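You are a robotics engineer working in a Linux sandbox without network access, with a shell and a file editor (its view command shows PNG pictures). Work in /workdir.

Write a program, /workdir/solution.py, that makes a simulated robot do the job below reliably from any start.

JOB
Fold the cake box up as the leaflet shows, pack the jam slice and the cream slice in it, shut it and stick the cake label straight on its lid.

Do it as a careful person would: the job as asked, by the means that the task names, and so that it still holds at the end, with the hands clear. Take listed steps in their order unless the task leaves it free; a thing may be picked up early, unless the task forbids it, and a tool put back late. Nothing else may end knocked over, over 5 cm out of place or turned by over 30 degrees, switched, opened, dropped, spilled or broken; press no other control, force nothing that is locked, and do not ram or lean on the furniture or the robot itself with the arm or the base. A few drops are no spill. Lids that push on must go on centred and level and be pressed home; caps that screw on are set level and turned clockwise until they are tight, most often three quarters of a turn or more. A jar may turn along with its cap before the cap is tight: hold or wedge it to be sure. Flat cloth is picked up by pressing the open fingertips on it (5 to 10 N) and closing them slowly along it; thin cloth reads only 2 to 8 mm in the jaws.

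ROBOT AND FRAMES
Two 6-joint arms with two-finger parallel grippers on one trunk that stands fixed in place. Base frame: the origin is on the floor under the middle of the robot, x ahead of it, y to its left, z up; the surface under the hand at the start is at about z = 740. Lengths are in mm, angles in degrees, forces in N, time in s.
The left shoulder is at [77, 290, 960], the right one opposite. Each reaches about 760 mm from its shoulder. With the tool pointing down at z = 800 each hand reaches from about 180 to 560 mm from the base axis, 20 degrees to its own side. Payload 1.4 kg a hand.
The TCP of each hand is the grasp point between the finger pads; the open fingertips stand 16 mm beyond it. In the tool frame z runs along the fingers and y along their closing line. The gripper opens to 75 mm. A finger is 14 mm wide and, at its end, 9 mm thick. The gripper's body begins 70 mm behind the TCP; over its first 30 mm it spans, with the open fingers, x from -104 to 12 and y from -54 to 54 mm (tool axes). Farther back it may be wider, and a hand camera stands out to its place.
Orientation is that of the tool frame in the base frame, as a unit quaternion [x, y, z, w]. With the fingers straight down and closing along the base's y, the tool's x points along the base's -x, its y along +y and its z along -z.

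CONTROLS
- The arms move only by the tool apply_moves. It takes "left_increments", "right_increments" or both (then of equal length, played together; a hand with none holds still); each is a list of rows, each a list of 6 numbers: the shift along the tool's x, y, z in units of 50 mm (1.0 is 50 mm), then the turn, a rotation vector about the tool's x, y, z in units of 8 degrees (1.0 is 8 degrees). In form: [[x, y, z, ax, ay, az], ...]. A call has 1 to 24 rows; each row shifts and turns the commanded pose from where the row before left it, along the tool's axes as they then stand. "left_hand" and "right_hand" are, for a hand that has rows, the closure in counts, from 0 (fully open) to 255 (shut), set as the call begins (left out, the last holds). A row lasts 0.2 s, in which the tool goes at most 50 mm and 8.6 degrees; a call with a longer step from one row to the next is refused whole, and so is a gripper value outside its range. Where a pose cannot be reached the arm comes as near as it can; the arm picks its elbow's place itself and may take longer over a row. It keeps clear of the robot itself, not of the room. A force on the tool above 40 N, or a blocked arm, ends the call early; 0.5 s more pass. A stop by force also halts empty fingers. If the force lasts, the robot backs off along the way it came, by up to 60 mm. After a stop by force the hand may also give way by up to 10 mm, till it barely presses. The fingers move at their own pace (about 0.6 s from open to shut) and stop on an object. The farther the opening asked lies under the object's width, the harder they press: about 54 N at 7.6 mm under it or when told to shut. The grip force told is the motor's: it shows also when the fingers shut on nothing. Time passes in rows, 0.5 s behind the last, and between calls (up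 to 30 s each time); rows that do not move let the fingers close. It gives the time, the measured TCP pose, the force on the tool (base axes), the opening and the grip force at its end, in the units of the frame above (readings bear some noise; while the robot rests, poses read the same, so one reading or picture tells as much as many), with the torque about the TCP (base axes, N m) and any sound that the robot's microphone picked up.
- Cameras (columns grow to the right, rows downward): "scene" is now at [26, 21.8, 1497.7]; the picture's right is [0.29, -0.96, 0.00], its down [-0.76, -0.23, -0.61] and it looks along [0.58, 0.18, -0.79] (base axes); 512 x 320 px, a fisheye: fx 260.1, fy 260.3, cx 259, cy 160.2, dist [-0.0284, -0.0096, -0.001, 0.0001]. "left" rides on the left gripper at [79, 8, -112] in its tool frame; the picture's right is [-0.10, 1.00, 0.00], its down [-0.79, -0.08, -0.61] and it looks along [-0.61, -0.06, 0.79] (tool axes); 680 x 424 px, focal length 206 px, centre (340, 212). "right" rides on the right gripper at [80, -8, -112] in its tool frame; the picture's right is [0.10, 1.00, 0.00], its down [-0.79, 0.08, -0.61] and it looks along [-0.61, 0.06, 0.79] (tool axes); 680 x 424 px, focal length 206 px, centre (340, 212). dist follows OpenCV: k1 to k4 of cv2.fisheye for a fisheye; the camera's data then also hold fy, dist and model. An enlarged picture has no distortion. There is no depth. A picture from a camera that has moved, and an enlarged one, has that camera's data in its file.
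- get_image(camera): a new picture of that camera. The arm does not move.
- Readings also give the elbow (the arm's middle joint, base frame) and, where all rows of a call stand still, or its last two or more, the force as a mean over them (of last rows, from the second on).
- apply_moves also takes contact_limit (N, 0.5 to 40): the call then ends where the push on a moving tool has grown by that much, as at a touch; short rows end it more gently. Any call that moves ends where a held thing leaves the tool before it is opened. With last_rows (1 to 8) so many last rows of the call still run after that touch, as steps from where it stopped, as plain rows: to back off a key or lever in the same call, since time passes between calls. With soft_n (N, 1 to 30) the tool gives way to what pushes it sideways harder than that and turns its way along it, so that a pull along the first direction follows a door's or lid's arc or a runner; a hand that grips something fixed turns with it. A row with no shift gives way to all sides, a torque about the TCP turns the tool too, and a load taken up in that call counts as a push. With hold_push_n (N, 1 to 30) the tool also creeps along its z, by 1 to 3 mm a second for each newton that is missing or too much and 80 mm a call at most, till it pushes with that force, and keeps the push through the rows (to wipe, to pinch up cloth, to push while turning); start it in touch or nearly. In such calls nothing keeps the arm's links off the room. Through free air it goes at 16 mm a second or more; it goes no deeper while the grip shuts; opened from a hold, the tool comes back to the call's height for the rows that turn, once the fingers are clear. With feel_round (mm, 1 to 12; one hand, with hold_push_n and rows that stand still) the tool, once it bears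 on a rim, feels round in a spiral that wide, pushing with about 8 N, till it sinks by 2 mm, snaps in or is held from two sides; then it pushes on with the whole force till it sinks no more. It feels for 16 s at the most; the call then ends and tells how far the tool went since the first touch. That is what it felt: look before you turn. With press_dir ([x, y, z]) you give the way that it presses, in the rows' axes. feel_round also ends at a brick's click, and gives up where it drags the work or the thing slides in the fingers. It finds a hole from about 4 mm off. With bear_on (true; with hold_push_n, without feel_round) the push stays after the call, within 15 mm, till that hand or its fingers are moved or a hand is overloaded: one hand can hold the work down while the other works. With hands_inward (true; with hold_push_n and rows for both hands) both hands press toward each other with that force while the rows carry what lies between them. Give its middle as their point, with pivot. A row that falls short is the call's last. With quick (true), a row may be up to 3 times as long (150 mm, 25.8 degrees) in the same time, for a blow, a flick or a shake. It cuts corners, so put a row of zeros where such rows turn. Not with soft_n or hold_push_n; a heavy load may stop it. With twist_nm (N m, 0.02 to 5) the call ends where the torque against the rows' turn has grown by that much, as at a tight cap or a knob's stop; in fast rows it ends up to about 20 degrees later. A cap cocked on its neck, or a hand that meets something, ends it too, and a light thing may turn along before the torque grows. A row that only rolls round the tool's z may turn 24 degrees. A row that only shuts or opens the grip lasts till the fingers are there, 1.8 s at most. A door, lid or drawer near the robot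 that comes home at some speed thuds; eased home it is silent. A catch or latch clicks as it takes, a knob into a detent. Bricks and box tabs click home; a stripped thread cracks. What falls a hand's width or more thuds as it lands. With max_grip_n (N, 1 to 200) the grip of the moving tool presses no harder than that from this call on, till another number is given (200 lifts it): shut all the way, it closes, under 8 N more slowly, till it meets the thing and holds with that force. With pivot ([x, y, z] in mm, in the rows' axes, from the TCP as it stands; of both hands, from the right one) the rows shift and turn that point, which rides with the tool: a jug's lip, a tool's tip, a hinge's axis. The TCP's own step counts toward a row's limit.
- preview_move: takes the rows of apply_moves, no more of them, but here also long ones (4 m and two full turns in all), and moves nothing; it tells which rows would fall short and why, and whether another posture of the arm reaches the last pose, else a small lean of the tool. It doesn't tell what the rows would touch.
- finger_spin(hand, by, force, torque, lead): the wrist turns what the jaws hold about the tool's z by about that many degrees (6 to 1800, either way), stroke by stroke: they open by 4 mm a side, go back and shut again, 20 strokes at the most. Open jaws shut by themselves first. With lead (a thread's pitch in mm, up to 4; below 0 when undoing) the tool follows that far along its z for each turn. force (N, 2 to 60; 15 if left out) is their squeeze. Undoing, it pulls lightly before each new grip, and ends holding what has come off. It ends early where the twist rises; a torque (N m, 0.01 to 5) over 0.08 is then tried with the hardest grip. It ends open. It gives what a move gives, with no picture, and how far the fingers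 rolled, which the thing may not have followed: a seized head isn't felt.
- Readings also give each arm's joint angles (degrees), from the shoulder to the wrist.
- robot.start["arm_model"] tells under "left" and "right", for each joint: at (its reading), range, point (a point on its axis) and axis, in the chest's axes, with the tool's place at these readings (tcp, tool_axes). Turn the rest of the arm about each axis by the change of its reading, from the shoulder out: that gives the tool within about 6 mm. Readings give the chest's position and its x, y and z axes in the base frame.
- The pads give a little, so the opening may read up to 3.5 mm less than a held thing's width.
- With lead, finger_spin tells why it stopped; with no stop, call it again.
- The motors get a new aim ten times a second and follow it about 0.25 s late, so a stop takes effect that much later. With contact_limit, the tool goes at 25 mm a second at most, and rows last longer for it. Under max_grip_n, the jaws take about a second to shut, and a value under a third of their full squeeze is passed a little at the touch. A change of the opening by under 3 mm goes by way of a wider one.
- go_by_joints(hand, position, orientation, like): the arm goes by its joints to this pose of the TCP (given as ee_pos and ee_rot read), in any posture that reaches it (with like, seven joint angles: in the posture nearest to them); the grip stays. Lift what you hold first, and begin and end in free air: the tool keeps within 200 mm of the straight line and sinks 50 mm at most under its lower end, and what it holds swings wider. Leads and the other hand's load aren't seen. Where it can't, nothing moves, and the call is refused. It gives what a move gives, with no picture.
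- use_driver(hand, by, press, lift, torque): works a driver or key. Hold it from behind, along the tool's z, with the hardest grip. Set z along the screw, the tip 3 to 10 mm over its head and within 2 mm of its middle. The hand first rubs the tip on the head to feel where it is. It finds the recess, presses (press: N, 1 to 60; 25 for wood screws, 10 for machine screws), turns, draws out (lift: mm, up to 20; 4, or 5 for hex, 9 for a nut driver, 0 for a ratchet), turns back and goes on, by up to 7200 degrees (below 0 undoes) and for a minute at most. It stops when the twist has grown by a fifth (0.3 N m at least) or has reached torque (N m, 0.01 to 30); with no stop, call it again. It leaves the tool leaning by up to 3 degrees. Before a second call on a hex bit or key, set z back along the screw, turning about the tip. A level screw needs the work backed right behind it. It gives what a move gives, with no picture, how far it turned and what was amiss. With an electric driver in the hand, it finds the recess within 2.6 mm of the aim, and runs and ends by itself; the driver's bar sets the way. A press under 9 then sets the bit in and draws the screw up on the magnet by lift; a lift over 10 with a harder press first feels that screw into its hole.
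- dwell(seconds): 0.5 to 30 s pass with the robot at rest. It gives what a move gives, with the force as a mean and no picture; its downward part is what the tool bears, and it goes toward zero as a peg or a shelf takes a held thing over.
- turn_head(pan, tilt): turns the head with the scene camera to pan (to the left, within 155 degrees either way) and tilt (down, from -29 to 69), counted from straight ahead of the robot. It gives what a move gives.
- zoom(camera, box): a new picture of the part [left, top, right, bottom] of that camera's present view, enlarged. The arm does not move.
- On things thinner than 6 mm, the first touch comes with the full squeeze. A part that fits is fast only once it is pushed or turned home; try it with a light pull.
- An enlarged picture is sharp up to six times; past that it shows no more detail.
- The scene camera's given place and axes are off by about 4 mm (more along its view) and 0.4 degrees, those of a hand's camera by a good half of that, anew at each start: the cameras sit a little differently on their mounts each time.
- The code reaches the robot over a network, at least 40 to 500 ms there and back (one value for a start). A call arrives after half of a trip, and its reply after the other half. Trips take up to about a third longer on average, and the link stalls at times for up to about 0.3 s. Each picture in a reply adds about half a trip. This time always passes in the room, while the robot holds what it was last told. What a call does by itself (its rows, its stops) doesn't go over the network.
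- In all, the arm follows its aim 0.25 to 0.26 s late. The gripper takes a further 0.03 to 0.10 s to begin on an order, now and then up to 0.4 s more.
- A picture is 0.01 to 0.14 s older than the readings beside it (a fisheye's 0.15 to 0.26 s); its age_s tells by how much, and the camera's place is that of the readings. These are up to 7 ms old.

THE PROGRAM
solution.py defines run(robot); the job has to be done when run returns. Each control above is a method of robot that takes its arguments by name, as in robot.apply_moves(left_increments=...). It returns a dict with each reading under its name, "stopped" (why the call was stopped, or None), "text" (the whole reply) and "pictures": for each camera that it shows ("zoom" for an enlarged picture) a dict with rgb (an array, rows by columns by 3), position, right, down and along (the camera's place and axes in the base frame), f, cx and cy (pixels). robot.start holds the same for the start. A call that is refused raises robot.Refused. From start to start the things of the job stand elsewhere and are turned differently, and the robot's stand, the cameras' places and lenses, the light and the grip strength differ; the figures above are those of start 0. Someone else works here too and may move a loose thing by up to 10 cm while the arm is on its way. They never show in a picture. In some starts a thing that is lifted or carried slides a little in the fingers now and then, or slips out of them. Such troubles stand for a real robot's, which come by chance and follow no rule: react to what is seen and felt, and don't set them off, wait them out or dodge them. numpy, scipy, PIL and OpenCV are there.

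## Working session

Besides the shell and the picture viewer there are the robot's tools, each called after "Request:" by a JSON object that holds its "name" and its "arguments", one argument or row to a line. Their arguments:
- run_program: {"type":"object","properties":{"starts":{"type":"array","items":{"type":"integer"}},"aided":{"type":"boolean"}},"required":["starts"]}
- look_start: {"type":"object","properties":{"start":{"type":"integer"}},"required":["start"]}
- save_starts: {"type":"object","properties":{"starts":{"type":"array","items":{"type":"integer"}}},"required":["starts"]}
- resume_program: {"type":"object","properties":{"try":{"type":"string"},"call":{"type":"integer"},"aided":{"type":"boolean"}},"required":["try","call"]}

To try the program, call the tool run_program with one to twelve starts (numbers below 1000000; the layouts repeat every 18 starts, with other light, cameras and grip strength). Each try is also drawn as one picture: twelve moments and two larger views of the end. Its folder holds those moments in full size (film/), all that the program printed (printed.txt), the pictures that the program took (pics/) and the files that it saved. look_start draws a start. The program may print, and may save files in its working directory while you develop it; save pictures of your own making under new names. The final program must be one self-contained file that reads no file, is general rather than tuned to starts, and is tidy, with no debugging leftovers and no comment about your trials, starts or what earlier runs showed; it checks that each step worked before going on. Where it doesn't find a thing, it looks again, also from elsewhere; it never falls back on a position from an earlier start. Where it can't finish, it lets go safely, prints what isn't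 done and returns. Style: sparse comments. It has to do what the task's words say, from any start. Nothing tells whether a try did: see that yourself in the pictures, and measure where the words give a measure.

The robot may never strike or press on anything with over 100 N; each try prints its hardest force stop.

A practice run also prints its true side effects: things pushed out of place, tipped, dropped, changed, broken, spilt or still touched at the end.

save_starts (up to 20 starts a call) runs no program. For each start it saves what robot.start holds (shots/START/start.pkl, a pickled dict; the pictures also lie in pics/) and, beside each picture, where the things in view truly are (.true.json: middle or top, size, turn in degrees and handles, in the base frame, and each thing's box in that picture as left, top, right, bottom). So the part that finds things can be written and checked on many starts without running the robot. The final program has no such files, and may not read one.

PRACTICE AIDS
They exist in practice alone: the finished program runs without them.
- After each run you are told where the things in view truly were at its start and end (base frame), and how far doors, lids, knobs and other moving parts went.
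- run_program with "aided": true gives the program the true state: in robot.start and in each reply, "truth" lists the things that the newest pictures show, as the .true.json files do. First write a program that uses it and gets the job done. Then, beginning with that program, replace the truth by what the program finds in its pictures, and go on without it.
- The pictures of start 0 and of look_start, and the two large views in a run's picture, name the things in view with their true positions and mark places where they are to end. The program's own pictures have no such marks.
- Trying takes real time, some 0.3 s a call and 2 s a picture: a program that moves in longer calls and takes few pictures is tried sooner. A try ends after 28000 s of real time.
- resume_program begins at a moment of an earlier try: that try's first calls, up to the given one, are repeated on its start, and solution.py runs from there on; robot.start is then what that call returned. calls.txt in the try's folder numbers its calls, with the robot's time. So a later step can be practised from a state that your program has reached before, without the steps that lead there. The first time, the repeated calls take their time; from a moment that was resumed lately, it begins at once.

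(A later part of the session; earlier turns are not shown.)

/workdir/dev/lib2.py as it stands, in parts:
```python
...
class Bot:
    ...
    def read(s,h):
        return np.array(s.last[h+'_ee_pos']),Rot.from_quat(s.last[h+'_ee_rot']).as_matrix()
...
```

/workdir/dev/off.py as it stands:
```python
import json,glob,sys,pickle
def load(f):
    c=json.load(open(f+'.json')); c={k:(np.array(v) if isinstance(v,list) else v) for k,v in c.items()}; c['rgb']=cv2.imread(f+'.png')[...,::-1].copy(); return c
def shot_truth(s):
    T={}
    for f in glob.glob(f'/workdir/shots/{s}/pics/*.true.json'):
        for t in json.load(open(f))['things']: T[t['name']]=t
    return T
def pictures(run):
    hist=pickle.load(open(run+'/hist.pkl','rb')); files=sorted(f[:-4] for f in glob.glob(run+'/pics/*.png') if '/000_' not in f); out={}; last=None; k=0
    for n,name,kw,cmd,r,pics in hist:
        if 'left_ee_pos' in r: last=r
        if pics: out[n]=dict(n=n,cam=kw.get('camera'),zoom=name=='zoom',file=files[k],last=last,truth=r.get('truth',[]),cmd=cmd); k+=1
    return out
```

```bash
cd /workdir; ls runs | tail -12; cat mk.sh mont.py res.sh v.sh
```

```text
070_start14
070_start16
070_start4
070_start7
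071_start3
072_start3
073_start0
073_start10
073_start14
073_start3
073_start5
073_start7
#!/bin/bash
cd /workdir; cat "$@" > solution.py; python3 -m py_compile solution.py
import sys,cv2,numpy as np
# mont.py out cols width files...
out,cols,w=sys.argv[1],int(sys.argv[2]),int(sys.argv[3])
ims=[]
for f in sys.argv[4:]:
    i=cv2.imread(f); i=cv2.resize(i,(w,int(i.shape[0]*w/i.shape[1])),interpolation=cv2.INTER_AREA)
    cv2.putText(i,f.split('/')[-1][:-4],(3,14),0,0.5,(0,255,255),1); ims.append(i)
rows=[]
for k in range(0,len(ims),cols):
    r=ims[k:k+cols]; h=max(i.shape[0] for i in r); R=np.zeros((h,w*cols,3),np.uint8)
    for j,i in enumerate(r): R[:i.shape[0],j*w:(j+1)*w]=i
    rows.append(R)
cv2.imwrite('/workdir/pics/'+out+'.png',np.vstack(rows))
#!/bin/bash
# res.sh rundir call files... : build solution.py for a resume
cd /workdir; R=$1; N=$2; shift; shift
cat "$@" > solution.py
python3 - <<P
import pickle,glob
f=glob.glob('runs/$R*/**/state.pkl',recursive=True)[0]
log=pickle.load(open(f,'rb')); log={$N:log[$N]}
open('solution.py','a').write('\nRESUME=($N,%r)\n'%pickle.dumps(log).hex())
P
python3 -m py_compile solution.py
#!/bin/bash
# v.sh n cols width [head lines]: montage of last n pictures of the last run
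cd /workdir; R=$(ls -d runs/*|tail -1); head -${4:-0} $R/printed.txt; python3 mont.py m $2 $3 $(ls $R/pics/*.png | tail -$1); date +%T
```

```bash
cd /workdir && sed -n 1,200p runs/073_start0/printed.txt | cut -c1-190
```

```text
box 0.91 [429.5 -28.5 740. ] -119.00963811373978 {'edge': 272.0, 'foot': 672.0, 'wall': 552.0, 'level': -0.027028560638427734}
jam slice 0.68 [344.7 181.5 767. ] -145 ([343.0, 174.0, 753.0], -146.0)
cream slice 0.6 [388.2 278.8 767. ] -6 ([386.0, 272.0, 753.0], -6.0)
cake label 0.72 [ 476.3 -412.4  815. ] -106 ([473.0, -425.0, 815.0], -106.0)
right 171 right 165 right 139 right 151 right 176 left 160 left 117 left 134 left 146 left 170 rms 0.54 [  3.3 -15.4  -1.5] [ 1.1  0.   0.2 -2.8  1.2 -0.4] [-0.7  0.1 -0.2 -0.6  1.3  2.1]
scene 239 [ 4.9 -3.9  3.8] [-0.2  0.1 -1.2]
CAL 26 [ 6.8 -5.8  0. ] -0.5124858669798693
  cake label 0.85 [-4.3  0.5  0. ] -0.3
  jam slice 0.83 [ 0.2 -0.3  0. ] -0.0
  close jam slice 0.75 [-1.6  0.8  0. ] -0.3
  took jam slice 33.48751413302014 0 41.2
  cream slice 0.83 [ 2.1 -1.2  0. ] 0.3
  close cream slice 0.73 [-0.   0.7  0. ] -0.6
  took cream slice -6.512485866979858 0 41.2
62 94 42 row=0 rwt=28 riw=15 | 427 -37 -119.0  [173 -17  30] [ 0  2 -1]
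63 96 44 row=0 rwt=24 riw=12 | 430 -32 -119.0  [155 -21  12] [-5  2 -5]
64 97 80 row=0 rwt=56 riw=14 | 430 -32 -119.0  [140 -21  23] [-1  3  0]
65 99 120 row=0 rwt=101 riw=12 | 430 -32 -119.0  [120 -21  25] [-1  2  3]
66 101 155 row=0 rwt=146 riw=2 | 430 -32 -119.0  [110 -19  15] [ 0  4 -9]
68 105 flap row=0 rwt=75 riw=3 | 429 -33 -119.0  [175 -21  78] [2 3 3]
78 120 carried | 340 -8 -90.0  [140  -1  81] [1 1 1]
91 138 42 low=0 lwt=26 liw=18 | 340 -8 -90.0  [-178  -18   35] [ 3  6 -5]
92 139 44 low=0 lwt=25 liw=18 | 340 -8 -90.0  [-159  -16   16] [ 9  1 -6]
93 141 80 low=0 lwt=66 liw=17 | 340 -9 -90.0  [-141  -17   24] [ 2  3 -1]
94 142 120 low=0 lwt=112 liw=13 | 340 -9 -90.0  [-121  -18   25] [1 4 1]
95 144 155 low=0 lwt=144 liw=4 | 340 -9 -90.0  [-113  -18   16] [  2   3 -10]
97 148 flap low=0 lwt=74 liw=6 | 340 -9 -90.0  [-176  -18   79] [ 0 -2  2]
110 168 161 rlw=172 l=0 | 340 -9 -90.0  [ 47 147  13] [ 1 -5 -3]
112 172 wing rlw=89 l=0 | 340 -9 -90.0  [ 94 148  69] [ 1 -2  1]
125 193 161 llw=159 l=0 | 340 -9 -90.0  [-52 145  12] [ 0 -6 -3]
127 197 wing llw=81 l=0 | 340 -9 -90.0  [-96 148  68] [ -5 -17  -1]
137 214 carried | 353 -63 0.0  [138   2  79] [-25 -17  -5]
150 233 75 fw=58 lfe=0 rfe=0 | 353 -63 0.0  [-21 -70  44] [-6  0 -3]
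152 237 front fw=26 lfe=0 rfe=0 | 353 -63 0.0  [ -24 -108   73] [ 3 -4  3]
165 256 110 fw=26 bw=0 l=0 tf=120 rbe=0 | 353 -64 0.0  [-21 168  34] [-3 -1  0]
176 270 grip fw=26 bw=0 l=0 tf=58 rbe=0? | 353 -63 0.0  [-21 201  18] [-1 -2  2]
177 274 (78, 88, 96, -1, 1) fw=26 bw=78 l=8 tf=9 rbe=0? | 353 -62 1.0  [-21  61 165] [ 14 -21   9]
178 277 (35, 12, 36, 2, -1) fw=26 bw=20 l=-5 tf=24 rbe=0? | 353 -62 1.0  [-23 201  54] [ 2 -4 -2]
179 278 (48, 2, 36, 5) fw=26 bw=41 l=-39 tf=35 rbe=0? | 353 -63 0.0  [-23 193  51] [ 1 -9  0]
180 280 (112, 22, 66, 8, -1) fw=26 bw=128 l=-96 tf=29 rbe=0? | 353 -63 0.0  [-20 101 110] [ 3 -5 -1]
181 281 (155, 50, 78, 11, -1) fw=26 bw=147 l=-117 tf=53 rbe=0? | 353 -63 0.0  [-22  81  98] [  3 -13  -3]
182 283 (170, 56, 80, 17, -1) fw=26 bw=151 l=-137 tf=76 rbe=-31 | 353 -63 0.0  [-23  85  72] [  0 -14  -2]
183 285 (95, 4, 100, 2) fw=26 bw=109 l=-104 tf=92 rbe=-31? | 353 -63 0.0  [-21 116  82] [ 3 -4  0]
186 290 back fw=26 bw=90 l=-63 tf=48 rbe=-12 | 353 -62 0.0  [-21 130 136] [ 1 -1  3]
193 299 pin fw=26 lfe=0 rfe=0? bw=75 l=-63 | 353 -62 0.0  [-31  28  -1] [  2  -2 -15]
194 303 120 fw=126 lfe=0 rfe=0 bw=75 l=-63 | 353 -61 0.0  [-30 -12  42] [-3 -3 -1]
195 306 168 fw=160 lfe=-62 rfe=-62 bw=75 l=-63 | 353 -61 0.0  [-30  -3  19] [ -1   0 -16]
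198 312 front fw=86 lfe=-35 rfe=-35 bw=75 l=-63 | 353 -61 0.0  [-35 -64  75] [ 4 -4  3]
208 330 carried | 351 -10 -89.0  [140   1  79] [ 2 -3  2]
222 345 at fw=85 rfe=-34 | 351 -8 -89.0  [106 -66  27] [ 5 -2  0]
224 349 grip fw=90 rfe=20 | 350 -8 -89.0  [112 -36  27] [4 0 0]
225 353 152 fw=90 rfe=150 | 351 -8 -89.0  [ 54 -31  27] [ 2 -2 -2]
229 358 ear fw=86 rfe=77 | 350 -8 -89.0  [ 83 -25  80] [ 3 -2  4]
234 364 at bw=73? rbe=-12 rlw=94 l=-64? | 350 -8 -89.0  [107  68  29] [ 1 -3 -1]
236 368 grip bw=73? rbe=12 rlw=88 l=-64? | 352 -8 -88.0  [112  43  25] [ 4 -6  2]
237 372 152 bw=89 rbe=148 rlw=86 l=-75 | 350 -8 -89.0 1 [55 28 28] [ 5 -3 -2]
241 377 ear bw=89? rbe=76 rlw=86? l=-75? | 351 -8 -89.0  [ 83 -13  77] [ 7 -4  3]
258 395 at fw=86 lfe=-34 | 351 -9 -88.0  [-110  -65   26] [0 0 1]
260 399 grip fw=90 lfe=19 | 352 -9 -89.0  [-114  -36   24] [0 1 2]
261 403 152 fw=89 lfe=147 | 353 -9 -89.0  [-57 -29  25] [2 0 0]
265 408 ear fw=86 lfe=76 | 351 -10 -88.0  [-86 -23  80] [ 0 -2  3]
270 414 at bw=89? lbe=-12 llw=83 l=-75? | 351 -10 -88.0  [-111   70   28] [2 0 0]
272 418 grip bw=89? lbe=13 llw=81 l=-75? | 353 -10 -89.0  [-117   42   25] [1 1 2]
273 423 152 bw=89 lbe=148 llw=81 l=-73 | 352 -10 -89.0  [-57  30  26] [ 2  1 -1]
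277 427 ear bw=89? lbe=76 llw=81? l=-73? | 352 -10 -89.0  [-86 -13  77] [-2 -2  2]
284 435 pull fw=81 bw=74 rfe=81 rbe=77 row=56 rwt=46 riw=-0 | 352 -10 -89.0  [108  -8  66] [2 0 2]
290 441 free fw=81 bw=74 rfe=77 rbe=76 row=25 rwt=72 riw=2 | 352 -10 -89.0  [148  -6   7] [3 1 1]
291 445 75 fw=78 bw=70 rfe=89 rbe=88 row=88 rwt=72 riw=2 | 352 -10 -89.0  [87  1 42] [ 3 -2  1]
292 447 tilt fw=78 bw=70 rfe=89 rbe=88 row=87 rwt=72 riw=2 | 352 -10 -89.0  [89 -3 40] [ 3 -2  1]
294 452 down fw=78 bw=70 rfe=90 rbe=90 row=89 rwt=80 riw=61 | 352 -10 -89.0  [86 -8  3] [ 3  0 -5]
  [295] ['stopped in row 4 (right hand): the held thing left the tool; the commanded pose is now the measured one']
296 454 28 fw=79 bw=69 rfe=94 rbe=93 row=90 rwt=78 riw=78 | 353 -11 -89.0  [86 -6  4] [ 4 -2 -3]
297 456 18 fw=79 bw=69 rfe=91 rbe=90 row=90 rwt=78 riw=91 | 353 -10 -89.0  [88 -6  4] [-1  1 -3]
  [298] ['stopped in row 3 (right hand): the held thing left the tool; the commanded pose is now the measured one']
299 459 11 fw=79 bw=69 rfe=89 rbe=89 row=89 rwt=74 riw=104 | 353 -9 -88.0  [88 -5  4] [-1  1 -3]
301 462 pinch fw=79 bw=69 rfe=89 rbe=89 row=90 rwt=77 riw=103 | 353 -9 -88.0  [85 -5 10] [-1 -1  3]
   gap 6.2 8.4
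302 467 slide fw=80 bw=69 rfe=89 rbe=89 row=89 rwt=81 riw=99 | 353 -9 -88.0  [86 -7  2] [  0  -1 -13]
305 470 pinch fw=80 bw=69 rfe=89 rbe=89 row=89 rwt=81 riw=100 | 353 -9 -88.0  [85 -5  9] [-2  0  3]
   gap 6.1 24.4
306 475 slide fw=80 bw=68 rfe=89 rbe=89 row=89 rwt=82 riw=98 | 353 -9 -88.0  [86 -7  7] [ -1   0 -20]
309 479 pinch fw=80 bw=68 rfe=89 rbe=89 row=89 rwt=82 riw=98 | 353 -9 -88.0  [85 -6  9] [-2  0  3]
   gap 6.6 3.0
310 483 slide fw=81 bw=68 rfe=89 rbe=89 row=89 rwt=84 riw=96 | 353 -9 -88.0  [85 -7  3] [  0  -1 -12]
314 486 side fw=81 bw=68 rfe=89 rbe=89 row=89 rwt=84 riw=95 | 353 -9 -88.0  [121  -4  86] [ 0 -2  2]
329 505 pull fw=82 bw=68? lfe=80 lbe=75 low=50 lwt=51 liw=2 | 354 -7 -88.0  [-117  -13   64] [-4 -3  2]
335 511 free fw=84 bw=68? lfe=72 lbe=75 low=22 lwt=74 liw=6 | 353 -7 -88.0  [-159  -10    5] [-3 -5  1]
336 515 75 fw=82 bw=68? lfe=87 lbe=84 low=79 lwt=74 liw=6 | 353 -7 -88.0  [-99  -5  40] [0 1 1]
337 517 tilt fw=82 bw=68? lfe=87 lbe=84 low=78 lwt=74 liw=6 | 353 -7 -88.0  [-99 -10  36] [ 1 -1 -7]
  [339] ['heard: click']
339 522 down fw=85 bw=68? lfe=89 lbe=89 low=88 lwt=88 liw=63 | 353 -7 -88.0  [-100  -16    4] [-1  1 -8]
  [340] ['stopped in row 4 (left hand): the held thing left the tool; the commanded pose is now the measured one']
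341 525 28 fw=85 bw=68? lfe=92 lbe=92 low=91 lwt=88 liw=68 | 354 -7 -88.0  [-90 -14   3] [-3 -1 -4]
342 527 18 fw=85 bw=68? lfe=90 lbe=92 low=90 lwt=86 liw=80 | 354 -8 -88.0  [-90 -13   3] [-2 -1 -4]
  [343] ['stopped in row 3 (left hand): the held thing left the tool; the commanded pose is now the measured one']
344 529 11 fw=85 bw=68? lfe=90 lbe=90 low=90 lwt=73 liw=102 | 354 -7 -88.0  [-91 -13   3] [-2  1 -4]
346 532 pinch fw=85 bw=68? lfe=90 lbe=90 low=90 lwt=78 liw=103 | 354 -7 -88.0  [-90 -11   6] [1 0 3]
   gap 6.1 9.0
  [347] ['heard: click']
347 537 slide fw=85 bw=68? lfe=90 lbe=90 low=90 lwt=88 liw=93 | 354 -7 -88.0  [-91 -13   2] [  2   2 -15]
351 541 side fw=85 bw=67 lfe=89 lbe=90? low=89 lwt=88 liw=91 | 354 -7 -88.0  [-120   -4   86] [0 0 3]
TRAY 354
  jam slice 0.83 [ 1.9 -2.   0. ] -0.2
  close jam slice 0.61 [-1.5  0.5  0. ] -0.8
  took jam slice 0.48751413302014157 20 41.5
  down 41.5
  packed (array([34.2,  3.8, 15. ]), -89.48751413302013, 0)
  cream slice 0.82 [ 1.6 -1.6  0. ] -0.7
  close cream slice 0.68 [-1.1 -0.5  0. ] -1.2
  took cream slice 0.48751413302014157 20 41.2
  down 41.2
  packed (array([-29.9,   3. ,  15. ]), 90.51248586697987, 0)
407 611 push fw=90 bw=67 l=-72 tf=45? llw=81? rlw=85 | 362 -12 -87.0  [ 54  98 133] [ 10 -12  -1]
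408 614 push fw=90 bw=67? l=-72? tf=45? llw=81? rlw=85 | 362 -12 -87.0  [ 62  38 113] [ 4 -3  0]
409 615 push fw=90 bw=67? l=-72? tf=45? llw=81? rlw=85? | 362 -12 -87.0  [ 62  30 101] [2 0 1]
410 616 push fw=90 bw=67? l=-72? tf=45? llw=81? rlw=85 | 362 -12 -87.0  [61 32 97] [ 5 -5  0]
415 624 wedge fw=90 bw=67 l=-72 tf=45? llw=81? rlw=85 | 362 -12 -87.0  [60  7 84] [ 5 -9  2]
416 626 125 fw=90 bw=67 l=-72? tf=45? llw=81? rlw=85 | 362 -12 -87.0  [ 64 -24  76] [  8 -11   1]
417 627 138 fw=90 bw=67 l=-72? tf=45? llw=81? rlw=85 | 362 -12 -87.0  [ 69 -40  61] [ 8 -8  2]
418 629 148 fw=90 bw=67 l=-72? tf=45? llw=81? rlw=85? | 362 -12 -87.0  [ 71 -48  47] [ 8 -3  3]
419 630 157 fw=90 bw=67 l=-72? tf=45? llw=81? rlw=85? | 362 -12 -87.0  [ 71 -49  43] [ 4 -2 -1]
420 631 (158, 20) fw=90 bw=67 l=-72? tf=45? llw=81? rlw=85? | 362 -12 -87.0  [ 68 -51  48] [2 0 1]
421 632 (159, 8) fw=90 bw=67 l=-72? tf=45? llw=81? rlw=85? | 362 -12 -87.0  [ 65 -55  54] [1 1 1]
422 633 (161, 0) fw=90 bw=67 l=-72? tf=45? llw=81? rlw=85? | 362 -12 -87.0  [ 63 -55  57] [ 3 -1  2]
423 635 (172, 6) fw=90 bw=67 l=-72? tf=45? llw=81? rlw=85? | 362 -12 -87.0  [ 63 -58  49] [ 4 -2  1]
424 636 (180, 7) fw=90 bw=67 l=-72? tf=45? llw=81? rlw=85? | 362 -12 -87.0  [ 65 -60  41] [1 1 0]
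425 638 (181, 12) fw=90 bw=67 l=-72? tf=45? llw=81? rlw=85? | 361 -13 -88.0  [ 70 -68  30] [ 3 -2  1]
426 640 shut fw=90 bw=67 l=-72? tf=45? llw=81? rlw=85 | 361 -13 -88.0  [ 54 -47 119] [ 4 -4  2]
[428]  [361.0, -13.0, 741.0] -88.0 0 {'lbe': 89, 'lfe': 89, 'liw': 91, 'low': 89, 'lwt': 88, 'rbe': 89, 'rfe': 89, 'riw': 90, 'rlw': 85, 'row': 89, 'rwt': 88}
Traceback (most recent call last):
  File "solution.py", line 156, in run
    try: main(b)
         ~~~~^^^
  File "solution.py", line 621, in main
    rest(b,prepare(b))
    ~~~~^^^^^^^^^^^^^^
  File "solution.py", line 628, in rest
    pack(b,SLICES[0],33); pack(b,SLICES[1],-31); shut(b); where(b,*HANDS); b.angles(); need(b,l=(75,100)); label(b); b.angles()
                                                                                       ~~~~^^^^^^^^^^^^^^
  File "solution.py", line 486, in need
    if not lo<=a<=hi and not hasattr(type(b.r),'physical'): where(b,*HANDS); raise RuntimeError(f'{n}={a}')
                                                                             ^^^^^^^^^^^^^^^^^^^^^^^^^^^^^^
RuntimeError: l=-71.79899999999999
```

```bash
cd /workdir && for s in 3 5 7 14; do echo == $s; sed -n 1,60p runs/073_start$s/printed.txt | cut -c1-150 | head -42; done
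```

```text
== 3
box 0.94 [402.6 -44.3 740. ] -89.37579197648999 {'edge': 264.0, 'foot': 664.0, 'wall': 480.0, 'level': -0.04849433898925781}
jam slice 0.68 [348.6 193.8 767. ] -63 ([354.0, 199.0, 753.0], -63.0)
cream slice 0.5 [613.7 222.4 767. ] -140 ([621.0, 228.0, 753.0], -139.0)
cake label 0.74 [ 462.5 -374.7  815. ] -108 ([468.0, -371.0, 815.0], -108.0)
right 195 right 157 right 151 right 158 right 175 left 173 left 119 left 163 left 147 left 197 rms 0.52 [4.3 4.1 1.1] [-0.1  0.2 -0.   1.1  0.8  0.9] 
scene 239 [ 4.5 -3.2  2.5] [0.2 0.  0.9]
CAL 26 [-0.1  0.8  0. ] 0.7217529584291927
  cake label 0.83 [-0.3 -0.1  0. ] -0.1
  jam slice 0.81 [-0.6 -0.7  0. ] 0.4
  close jam slice 0.73 [0.7 2.9 0. ] 0.0
  took jam slice -62.27824704157081 0 41.5
  cream slice 0.8 [-1.3 -0.9  0. ] -0.4
  close cream slice 0.62 [ 2.6 -1.1  0. ] -0.5
  took cream slice 41.72175295842919 35 41.6
62 89 42 low=0 lwt=25 liw=17 | 407 -41 -89.0  [-179  -19   36] [ 3  7 -5]
63 90 44 low=0 lwt=22 liw=16 | 408 -46 -90.0  [-156  -18   14] [ 4  4 -5]
64 92 80 low=0 lwt=52 liw=16 | 408 -46 -90.0  [-143  -20   24] [3 4 0]
65 93 120 low=0 lwt=108 liw=14 | 408 -46 -90.0  [-120  -20   24] [1 1 1]
66 95 155 low=0 lwt=144 liw=5 | 408 -46 -90.0  [-113  -20   16] [ 2  2 -9]
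68 98 flap low=0 lwt=74 liw=5 | 408 -44 -90.0  [-176  -19   79] [1 1 2]
78 113 carried | 345 23 -90.0  [-142   -2   81] [1 4 1]
91 129 42 row=0 rwt=24 riw=17 | 345 23 -90.0  [177 -18  34] [-2  6 -5]
92 130 44 row=0 rwt=20 riw=20 | 346 26 -90.0  [155 -20  14] [-4  5 -6]
93 132 80 row=0 rwt=52 riw=23 | 346 26 -90.0  [141 -21  24] [-2  1 -1]
94 133 120 row=0 rwt=105 riw=17 | 346 26 -90.0  [119 -20  25] [0 4 1]
95 135 155 row=0 rwt=139 riw=3 | 346 26 -90.0  [113 -20  17] [-3  2 -9]
97 139 flap row=0 rwt=70 riw=8 | 346 25 -90.0  [174 -20  78] [1 2 3]
110 157 161 rlw=163 l=0 | 346 25 -90.0  [ 48 147  14] [-2  7 -4]
111 158 4.432020238240322 rlw=172 l=0 | 346 25 -90.0  [ 48 147  12] [ 0  1 -4]
113 162 wing rlw=90 l=0 | 346 25 -90.0  [ 94 147  72] [-14  43   8]
126 181 161 llw=159 l=0 | 346 25 -90.0  [-51 144  13] [ 2  9 -4]
128 185 wing llw=80 l=0 | 347 25 -90.0  [-100  147   69] [ 7 22  5]
138 200 carried | 360 -74 -1.0  [138   0  79] [3 2 2]
151 218 75 fw=52 lfe=0 rfe=0 | 360 -73 -1.0  [-22 -73  40] [-2  4 -1]
153 221 front fw=22 lfe=0 rfe=0 | 360 -73 -1.0  [ -23 -112   74] [4 0 2]
166 239 110 fw=22 bw=0 l=0 tf=122 rbe=0 | 360 -73 -1.0  [-22 167  35] [ 4 -1 -1]
177 252 grip fw=22 bw=0 l=0 tf=58 rbe=0? | 360 -73 -1.0  [-22 200  20] [ 3  0 -1]
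178 255 (78, 88, 96, -1, 1) fw=22 bw=79 l=8 tf=10 rbe=0? | 360 -73 -1.0  [-22  59 165] [ 13 -18   9]
179 258 (35, 12, 36, 2, -1) fw=22 bw=20 l=-4 tf=23 rbe=0? | 360 -73 -1.0  [-23 199  57] [ 0 -5 -4]
180 259 (48, 2, 36, 5) fw=22 bw=31 l=-24 tf=31 rbe=0? | 361 -74 -1.0  [-24 196  53] [  5 -11  -6]
181 261 (112, 22, 66, 8, -1) fw=22 bw=129 l=-98 tf=32 rbe=0? | 361 -74 -2.0  [-21 100 108] [ 3 -3  0]
182 262 (155, 50, 78, 11, -1) fw=22 bw=147 l=-117 tf=53 rbe=0? | 361 -74 -2.0  [-22  78  99] [ 0 -7 -5]
== 5
box 0.91 [327.  -38.3 740. ] -117.5365104688334 {'edge': 196.0, 'foot': 548.0, 'wall': 492.0, 'level': -0.07361173629760742}
jam slice 0.75 [241.9 157.5 767. ] -87 ([238.0, 159.0, 753.0], -88.0)
cream slice 0.59 [380.2 384.9 767. ] 71 ([375.0, 386.0, 753.0], 69.0)
cake label 0.78 [ 358.6 -341.9  815. ] -98 ([353.0, -340.0, 815.0], -98.0)
right 173 right 130 right 148 right 153 right 179 left 179 left 129 left 143 left 154 left 176 rms 0.78 [-14.4 -17.   -3.1] [ 2.5  0.1  0.1 -2.9 -2.1 
scene 239 [-5.8  2.3 -0.6] [ 0.1  0.2 -3.3]
CAL 26 [ -7.4 -15.3   0. ] -3.5935430257420227
  cake label 0.82 [1.6 0.4 0. ] 0.2
  jam slice 0.83 [-1.7 -1.1  0. ] 0.6
  close jam slice 0.59 [-2.2  1.3  0. ] 1.5
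  took jam slice -91.59354302574202 0 41.5
  cream slice 0.76 [-2.6 -0.3  0. ] 0.8
53 84 42 low=0 lwt=0 liw=-0 | 320 -40 -117.0  [-171  -18   35] [-5  8 -2]
54 85 44 low=0 lwt=0 liw=-0 | 320 -40 -117.0  [-153  -17   13] [ 1  2 -2]
55 87 80 low=0 lwt=0 liw=-0 | 320 -40 -117.0  [-131  -20   30] [-1  2  1]
56 88 120 low=0 lwt=0 liw=-0 | 320 -40 -117.0  [-112  -21   26] [ 1 -2  2]
57 90 155 low=0 lwt=0 liw=-0 | 320 -40 -117.0  [-112  -18    9] [ 0  0 -5]
59 94 flap low=0 lwt=0 liw=-0 | 320 -39 -117.0  [-177  -19   76] [-1  6  3]
69 109 carried | 320 -39 -117.0  [-141   -1   80] [1 2 2]
  [82] ["right hand out of reach, approached as far as the arm can: row 10 (row 10: the arm would meet the robot's body; short by 3.0 mm and 7.0 degre
Traceback (most recent call last):
  File "solution.py", line 156, in run
    try: main(b)
         ~~~~^^^
  File "solution.py", line 621, in main
    rest(b,prepare(b))
           ~~~~~~~^^^
  File "solution.py", line 617, in prepare
    sideflap(b,second); wing(b,'right'); wing(b,'left'); need(b,llw=(72,110),rlw=(72,110)); carry(b,'right',1,*S2)
    ~~~~~~~~^^^^^^^^^^
  File "solution.py", line 387, in sideflap
    go(b,h,8,*[f(*p) for p in way]); st(b,way[-1][0],h,f.I,*nm)
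    ~~^^^^^^^^^^^^^^^^^^^^^^^^^^^^^
  File "solution.py", line 363, in go
    return b.path(**{h:way},**kw)
           ~~~~~~^^^^^^^^^^^^^^^^
  File "solution.py", line 122, in path
    if r['stopped'] or 'out of reach' in r['text']: raise RuntimeError('cut short')
== 7
box 0.85 [ 379.2 -131.9  740. ] 54.40800870264585 {'edge': 224.0, 'foot': 592.0, 'wall': 472.0, 'level': -0.08338165283203125}
jam slice 0.71 [387.2 139.9 767. ] -86 ([387.0, 147.0, 753.0], -86.0)
cream slice 0.66 [288.3 144.2 767. ] -2 ([286.0, 151.0, 753.0], -1.0)
cake label 0.72 [ 321.6 -426.2  815. ] -68 ([322.0, -426.0, 815.0], -68.0)
right 167 right 120 right 138 right 120 right 138 left 170 left 56 left 132 left 145 left 169 rms 0.6 [-5.6  8.   1.2] [-1.7  0.5  0.6  2.6 -0.8  3.2]
scene 207 [-15.4   2.9   5.9] [ 0.  -0.3  0.9]
CAL 26 [-5.5  3.1  0. ] 0.5789698598227343
  cake label 0.8 [-0.2  0.1  0. ] -0.3
  cream slice 0.82 [-1.3 -0.6  0. ] -0.1
  close cream slice 0.74 [-4.3  1.   0. ] 0.1
  took cream slice -0.42103014017726537 0 41.5
  jam slice 0.82 [-2.1 -0.4  0. ] 0.0
  close jam slice 0.67 [-2.1  4.2  0. ] 0.2
  took jam slice -85.42103014017727 0 41.3
62 95 42 row=0 rwt=0 riw=0 | 379 -127 55.0  [170  17  34] [ 32 -66  -1]
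63 97 44 row=0 rwt=0 riw=-0 | 379 -127 55.0  [153  21  11] [  2 -10  -2]
64 99 80 row=0 rwt=0 riw=-0 | 379 -127 55.0  [130  16  37] [-1  2  0]
65 100 120 row=0 rwt=0 riw=-0 | 379 -127 55.0  [110  19  29] [-19  71   0]
66 102 155 row=0 rwt=0 riw=-0 | 379 -127 55.0  [108  21   8] [  25 -112   -8]
68 107 flap row=0 rwt=0 riw=-0 | 380 -127 55.0  [177  19  85] [  6 -37   7]
78 123 carried | 380 -127 55.0  [112   0  75] [ 20 -26   6]
89 144 carried | 380 -127 55.0  [143  -1  80] [-4  5  2]
102 163 42 row=0 rwt=0 riw=0 | 379 -127 55.0  [171  15  36] [ 27 -56  -1]
103 165 44 row=0 rwt=0 riw=0 | 379 -127 55.0  [149  19  13] [ 18 -44  -4]
104 166 80 row=0 rwt=0 riw=-0 | 379 -127 55.0  [131  13  39] [-52 134   0]
105 168 120 row=0 rwt=0 riw=-0 | 379 -127 55.0  [109  20  28] [-3  9  0]
106 170 155 row=0 rwt=0 riw=-0 | 379 -127 55.0  [107  24   8] [  38 -172  -10]
108 174 flap row=0 rwt=0 riw=-0 | 379 -127 55.0  [178  15  85] [-2 11 -3]
  [111] ['left hand out of reach, approached as far as the arm can: row 10 (row 10: joint 6 at its end (1 is at the shoulder); short by 15.0 mm and 6.
Traceback (most recent call last):
  File "solution.py", line 156, in run
    try: main(b)
         ~~~~^^^
  File "solution.py", line 621, in main
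    rest(b,prepare(b))
           ~~~~~~~^^^
  File "solution.py", line 617, in prepare
    sideflap(b,second); wing(b,'right'); wing(b,'left'); need(b,llw=(72,110),rlw=(72,110)); carry(b,'right',1,*S2)
== 14
box 0.92 [435.8  19.2 740. ] -96.22602356236737 {'edge': 312.0, 'foot': 708.0, 'wall': 532.0, 'level': -0.07777786254882812}
jam slice 0.7 [630.2 164.5 767. ] -63 ([642.0, 169.0, 753.0], 116.0)
cream slice 0.62 [498.4 236.7 767. ] -114 ([507.0, 240.0, 755.0], -115.0)
cake label 0.77 [ 546.9 -290.1  815. ] -89 ([553.0, -289.0, 815.0], -89.0)
right 198 right 172 right 151 right 157 right 196 left 154 left 113 left 150 left 164 left 196 rms 0.48 [6.7 9.6 1.5] [-1.3  0.3  0.1  1.1 -0.3  0.4] 
scene 236 [ 4.7 -0.   2.5] [ 0.2 -0.2  1.1]
CAL 26 [0.5 7.9 0. ] 1.2692778280742716
  cake label 0.84 [0. 0. 0.] -0.1
  cream slice 0.82 [0.2 0.3 0. ] 0.1
  close cream slice 0.82 [0.1 0.2 0. ] 0.0
  took cream slice -113.73072217192573 0 41.4
  jam slice 0.8 [-2.2 -1.5  0. ] 0.3
  close jam slice 0.52 [ 0.5 -2.2  0. ] -1.0
  took jam slice -62.73072217192572 45 41.6
62 105 42 low=0 lwt=1 liw=-1 | 442 21 -96.0  [-171  -17   35] [-5 11 -2]
63 107 44 low=0 lwt=1 liw=-1 | 442 21 -96.0  [-151  -17   13] [ 3 -4 -1]
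64 109 80 low=0 lwt=1 liw=-1 | 442 21 -96.0  [-132  -18   33] [ 3 -7  2]
65 110 120 low=0 lwt=1 liw=-1 | 442 21 -96.0  [-113  -22   27] [ 2 -7  2]
66 112 155 low=0 lwt=2 liw=-1 | 442 21 -96.0  [-112  -20   10] [ 0  4 -6]
68 117 flap low=0 lwt=2 liw=-1 | 442 21 -96.0  [-175  -19   80] [0 6 2]
78 132 carried | 442 21 -96.0  [-142    0   80] [2 1 2]
91 151 42 row=0 rwt=26 riw=17 | 442 22 -96.0  [177 -19  37] [-2  5 -4]
92 152 44 row=0 rwt=22 riw=16 | 441 26 -95.0  [156 -18  14] [-5 -1 -3]
93 154 80 row=0 rwt=44 riw=17 | 441 26 -95.0  [146 -18  23] [-5  5  0]
94 156 120 row=0 rwt=111 riw=14 | 441 26 -95.0  [119 -19  23] [-2  0  3]
95 157 155 row=0 rwt=145 riw=4 | 441 26 -95.0  [113 -19  16] [-2  2 -8]
97 162 flap row=0 rwt=75 riw=5 | 441 25 -95.0  [176 -20  78] [-2  8  3]
110 183 161 rlw=13 l=0 | 441 25 -95.0  [ 48 143  12] [-5 21 -4]
112 187 wing rlw=13 l=0 | 441 25 -95.0  [ 97 148  69] [-25  74  13]
125 210 161 llw=172 l=0 | 441 25 -95.0  [-44 145  14] [-1  2 -3]
126 211 4.506455893084448 llw=172 l=0 | 441 25 -95.0  [-44 144  12] [ 0  9 -4]
128 216 wing llw=96 l=0 | 441 25 -95.0  [-96 150  72] [ -2 -11  -2]
Traceback (most recent call last):
  File "solution.py", line 156, in run
    try: main(b)
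         ~~~~^^^
  File "solution.py", line 621, in main
    rest(b,prepare(b))
```

```bash
cd /workdir && grep -n -A14 "def ears_down" dev/*.py | cut -c1-260 | head -40; grep -i -B1 -A12 "ears" runs/061*/printed.txt | head -50 | cut -c1-150; grep -i -A14 "ears" runs/062*/printed.txt | head -40 | cut -c1-150
```

```text
  File "solution.py", line 348, in main
    ears_down(b,'left'); side(b,'right',True); unpin(b,'left'); aside(b,'left'); resync(b,*HANDS); need(b,row=(85,95),riw=(80,100))
                                                                                                   ~~~~^^^^^^^^^^^^^^^^^^^^^^^^^^^^
  File "solution.py", line 316, in need
    if not lo<=a<=hi and not hasattr(type(b.r),'physical'): park(b,*HANDS); raise RuntimeError(f'{n}={a}')
                                                                            ^^^^^^^^^^^^^^^^^^^^^^^^^^^^^^
RuntimeError: row=0.1
```

```bash
cd /workdir && ls runs/073_start0 runs/073_start0/film; python3 - <<'E'
exec(open('dev/lib2.py').read()); exec(open('dev/off.py').read())
P=pictures('runs/073_start0'); M=pickle.load(open('runs/073_start0/marks.pkl','rb'))[0]
print([(n,t,P[n]['file'].split('/')[-1]) for n,t,*_ in M if n>190])
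E
```

```text
runs/073_start0:
calls.txt
film
film.png
hist.pkl
marks.pkl
pics
printed.txt
shots.pkl
solution.py
state.pkl

runs/073_start0/film:
00_0s.png
01_25s.png
02_61s.png
03_83s.png
04_109s.png
05_156s.png
06_195s.png
07_274s.png
08_343s.png
09_425s.png
10_586s.png
11_645s.png
[(192, 'peek left pin', '226_left'), (200, 'carry', '235_zoom'), (203, 'peek right carry', '238_right'), (210, 'rest', '246_zoom'), (211, 'clamp', '247_zoom'), (214, 'peek left clamp', '250_left'), (218, 'ear', '254_zoom'), (221, 'peek right ear', '258_right'), (229, 'peek right ear', '266_right'), (230, 'ear', '267_zoom'), (233, 'peek right ear', '271_right'), (241, 'peek right ear', '279_right'), (246, 'rest', '285_zoom'), (247, 'clamp', '286_zoom'), (250, 'peek right clamp', '289_right'), (254, 'ear', '293_zoom'), (257, 'peek left ear', '296_left'), (265, 'peek left ear', '305_left'), (266, 'ear', '306_zoom'), (269, 'peek left ear', '309_left'), (277, 'peek left ear', '318_left'), (278, 'holder', '319_zoom'), (281, 'peek left pin', '322_left'), (283, 'side', '324_zoom'), (289, 'peek right side', '330_right'), (314, 'peek right side', '357_right'), (317, 'rest', '360_zoom'), (318, 'holder', '361_zoom'), (321, 'peek right pin', '364_right'), (323, 'side', '366_zoom'), (326, 'peek left side', '369_left'), (334, 'peek left side', '378_left'), (351, 'peek left side', '396_left'), (354, 'rest', '399_zoom'), (357, 'pack', '402_zoom'), (368, 'peek left pack', '414_left'), (374, 'peek left pack', '420_left'), (377, 'pack', '423_zoom'), (388, 'peek left pack', '434_left'), (394, 'peek left pack', '441_left'), (396, 'shut', '443_zoom'), (397, 'hold_front', '444_zoom'), (400, 'peek left hold_front', '447_left'), (406, 'peek right shut', '453_right'), (428, 'rest', '476_zoom'), (430, 'need', '478_zoom')]
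```

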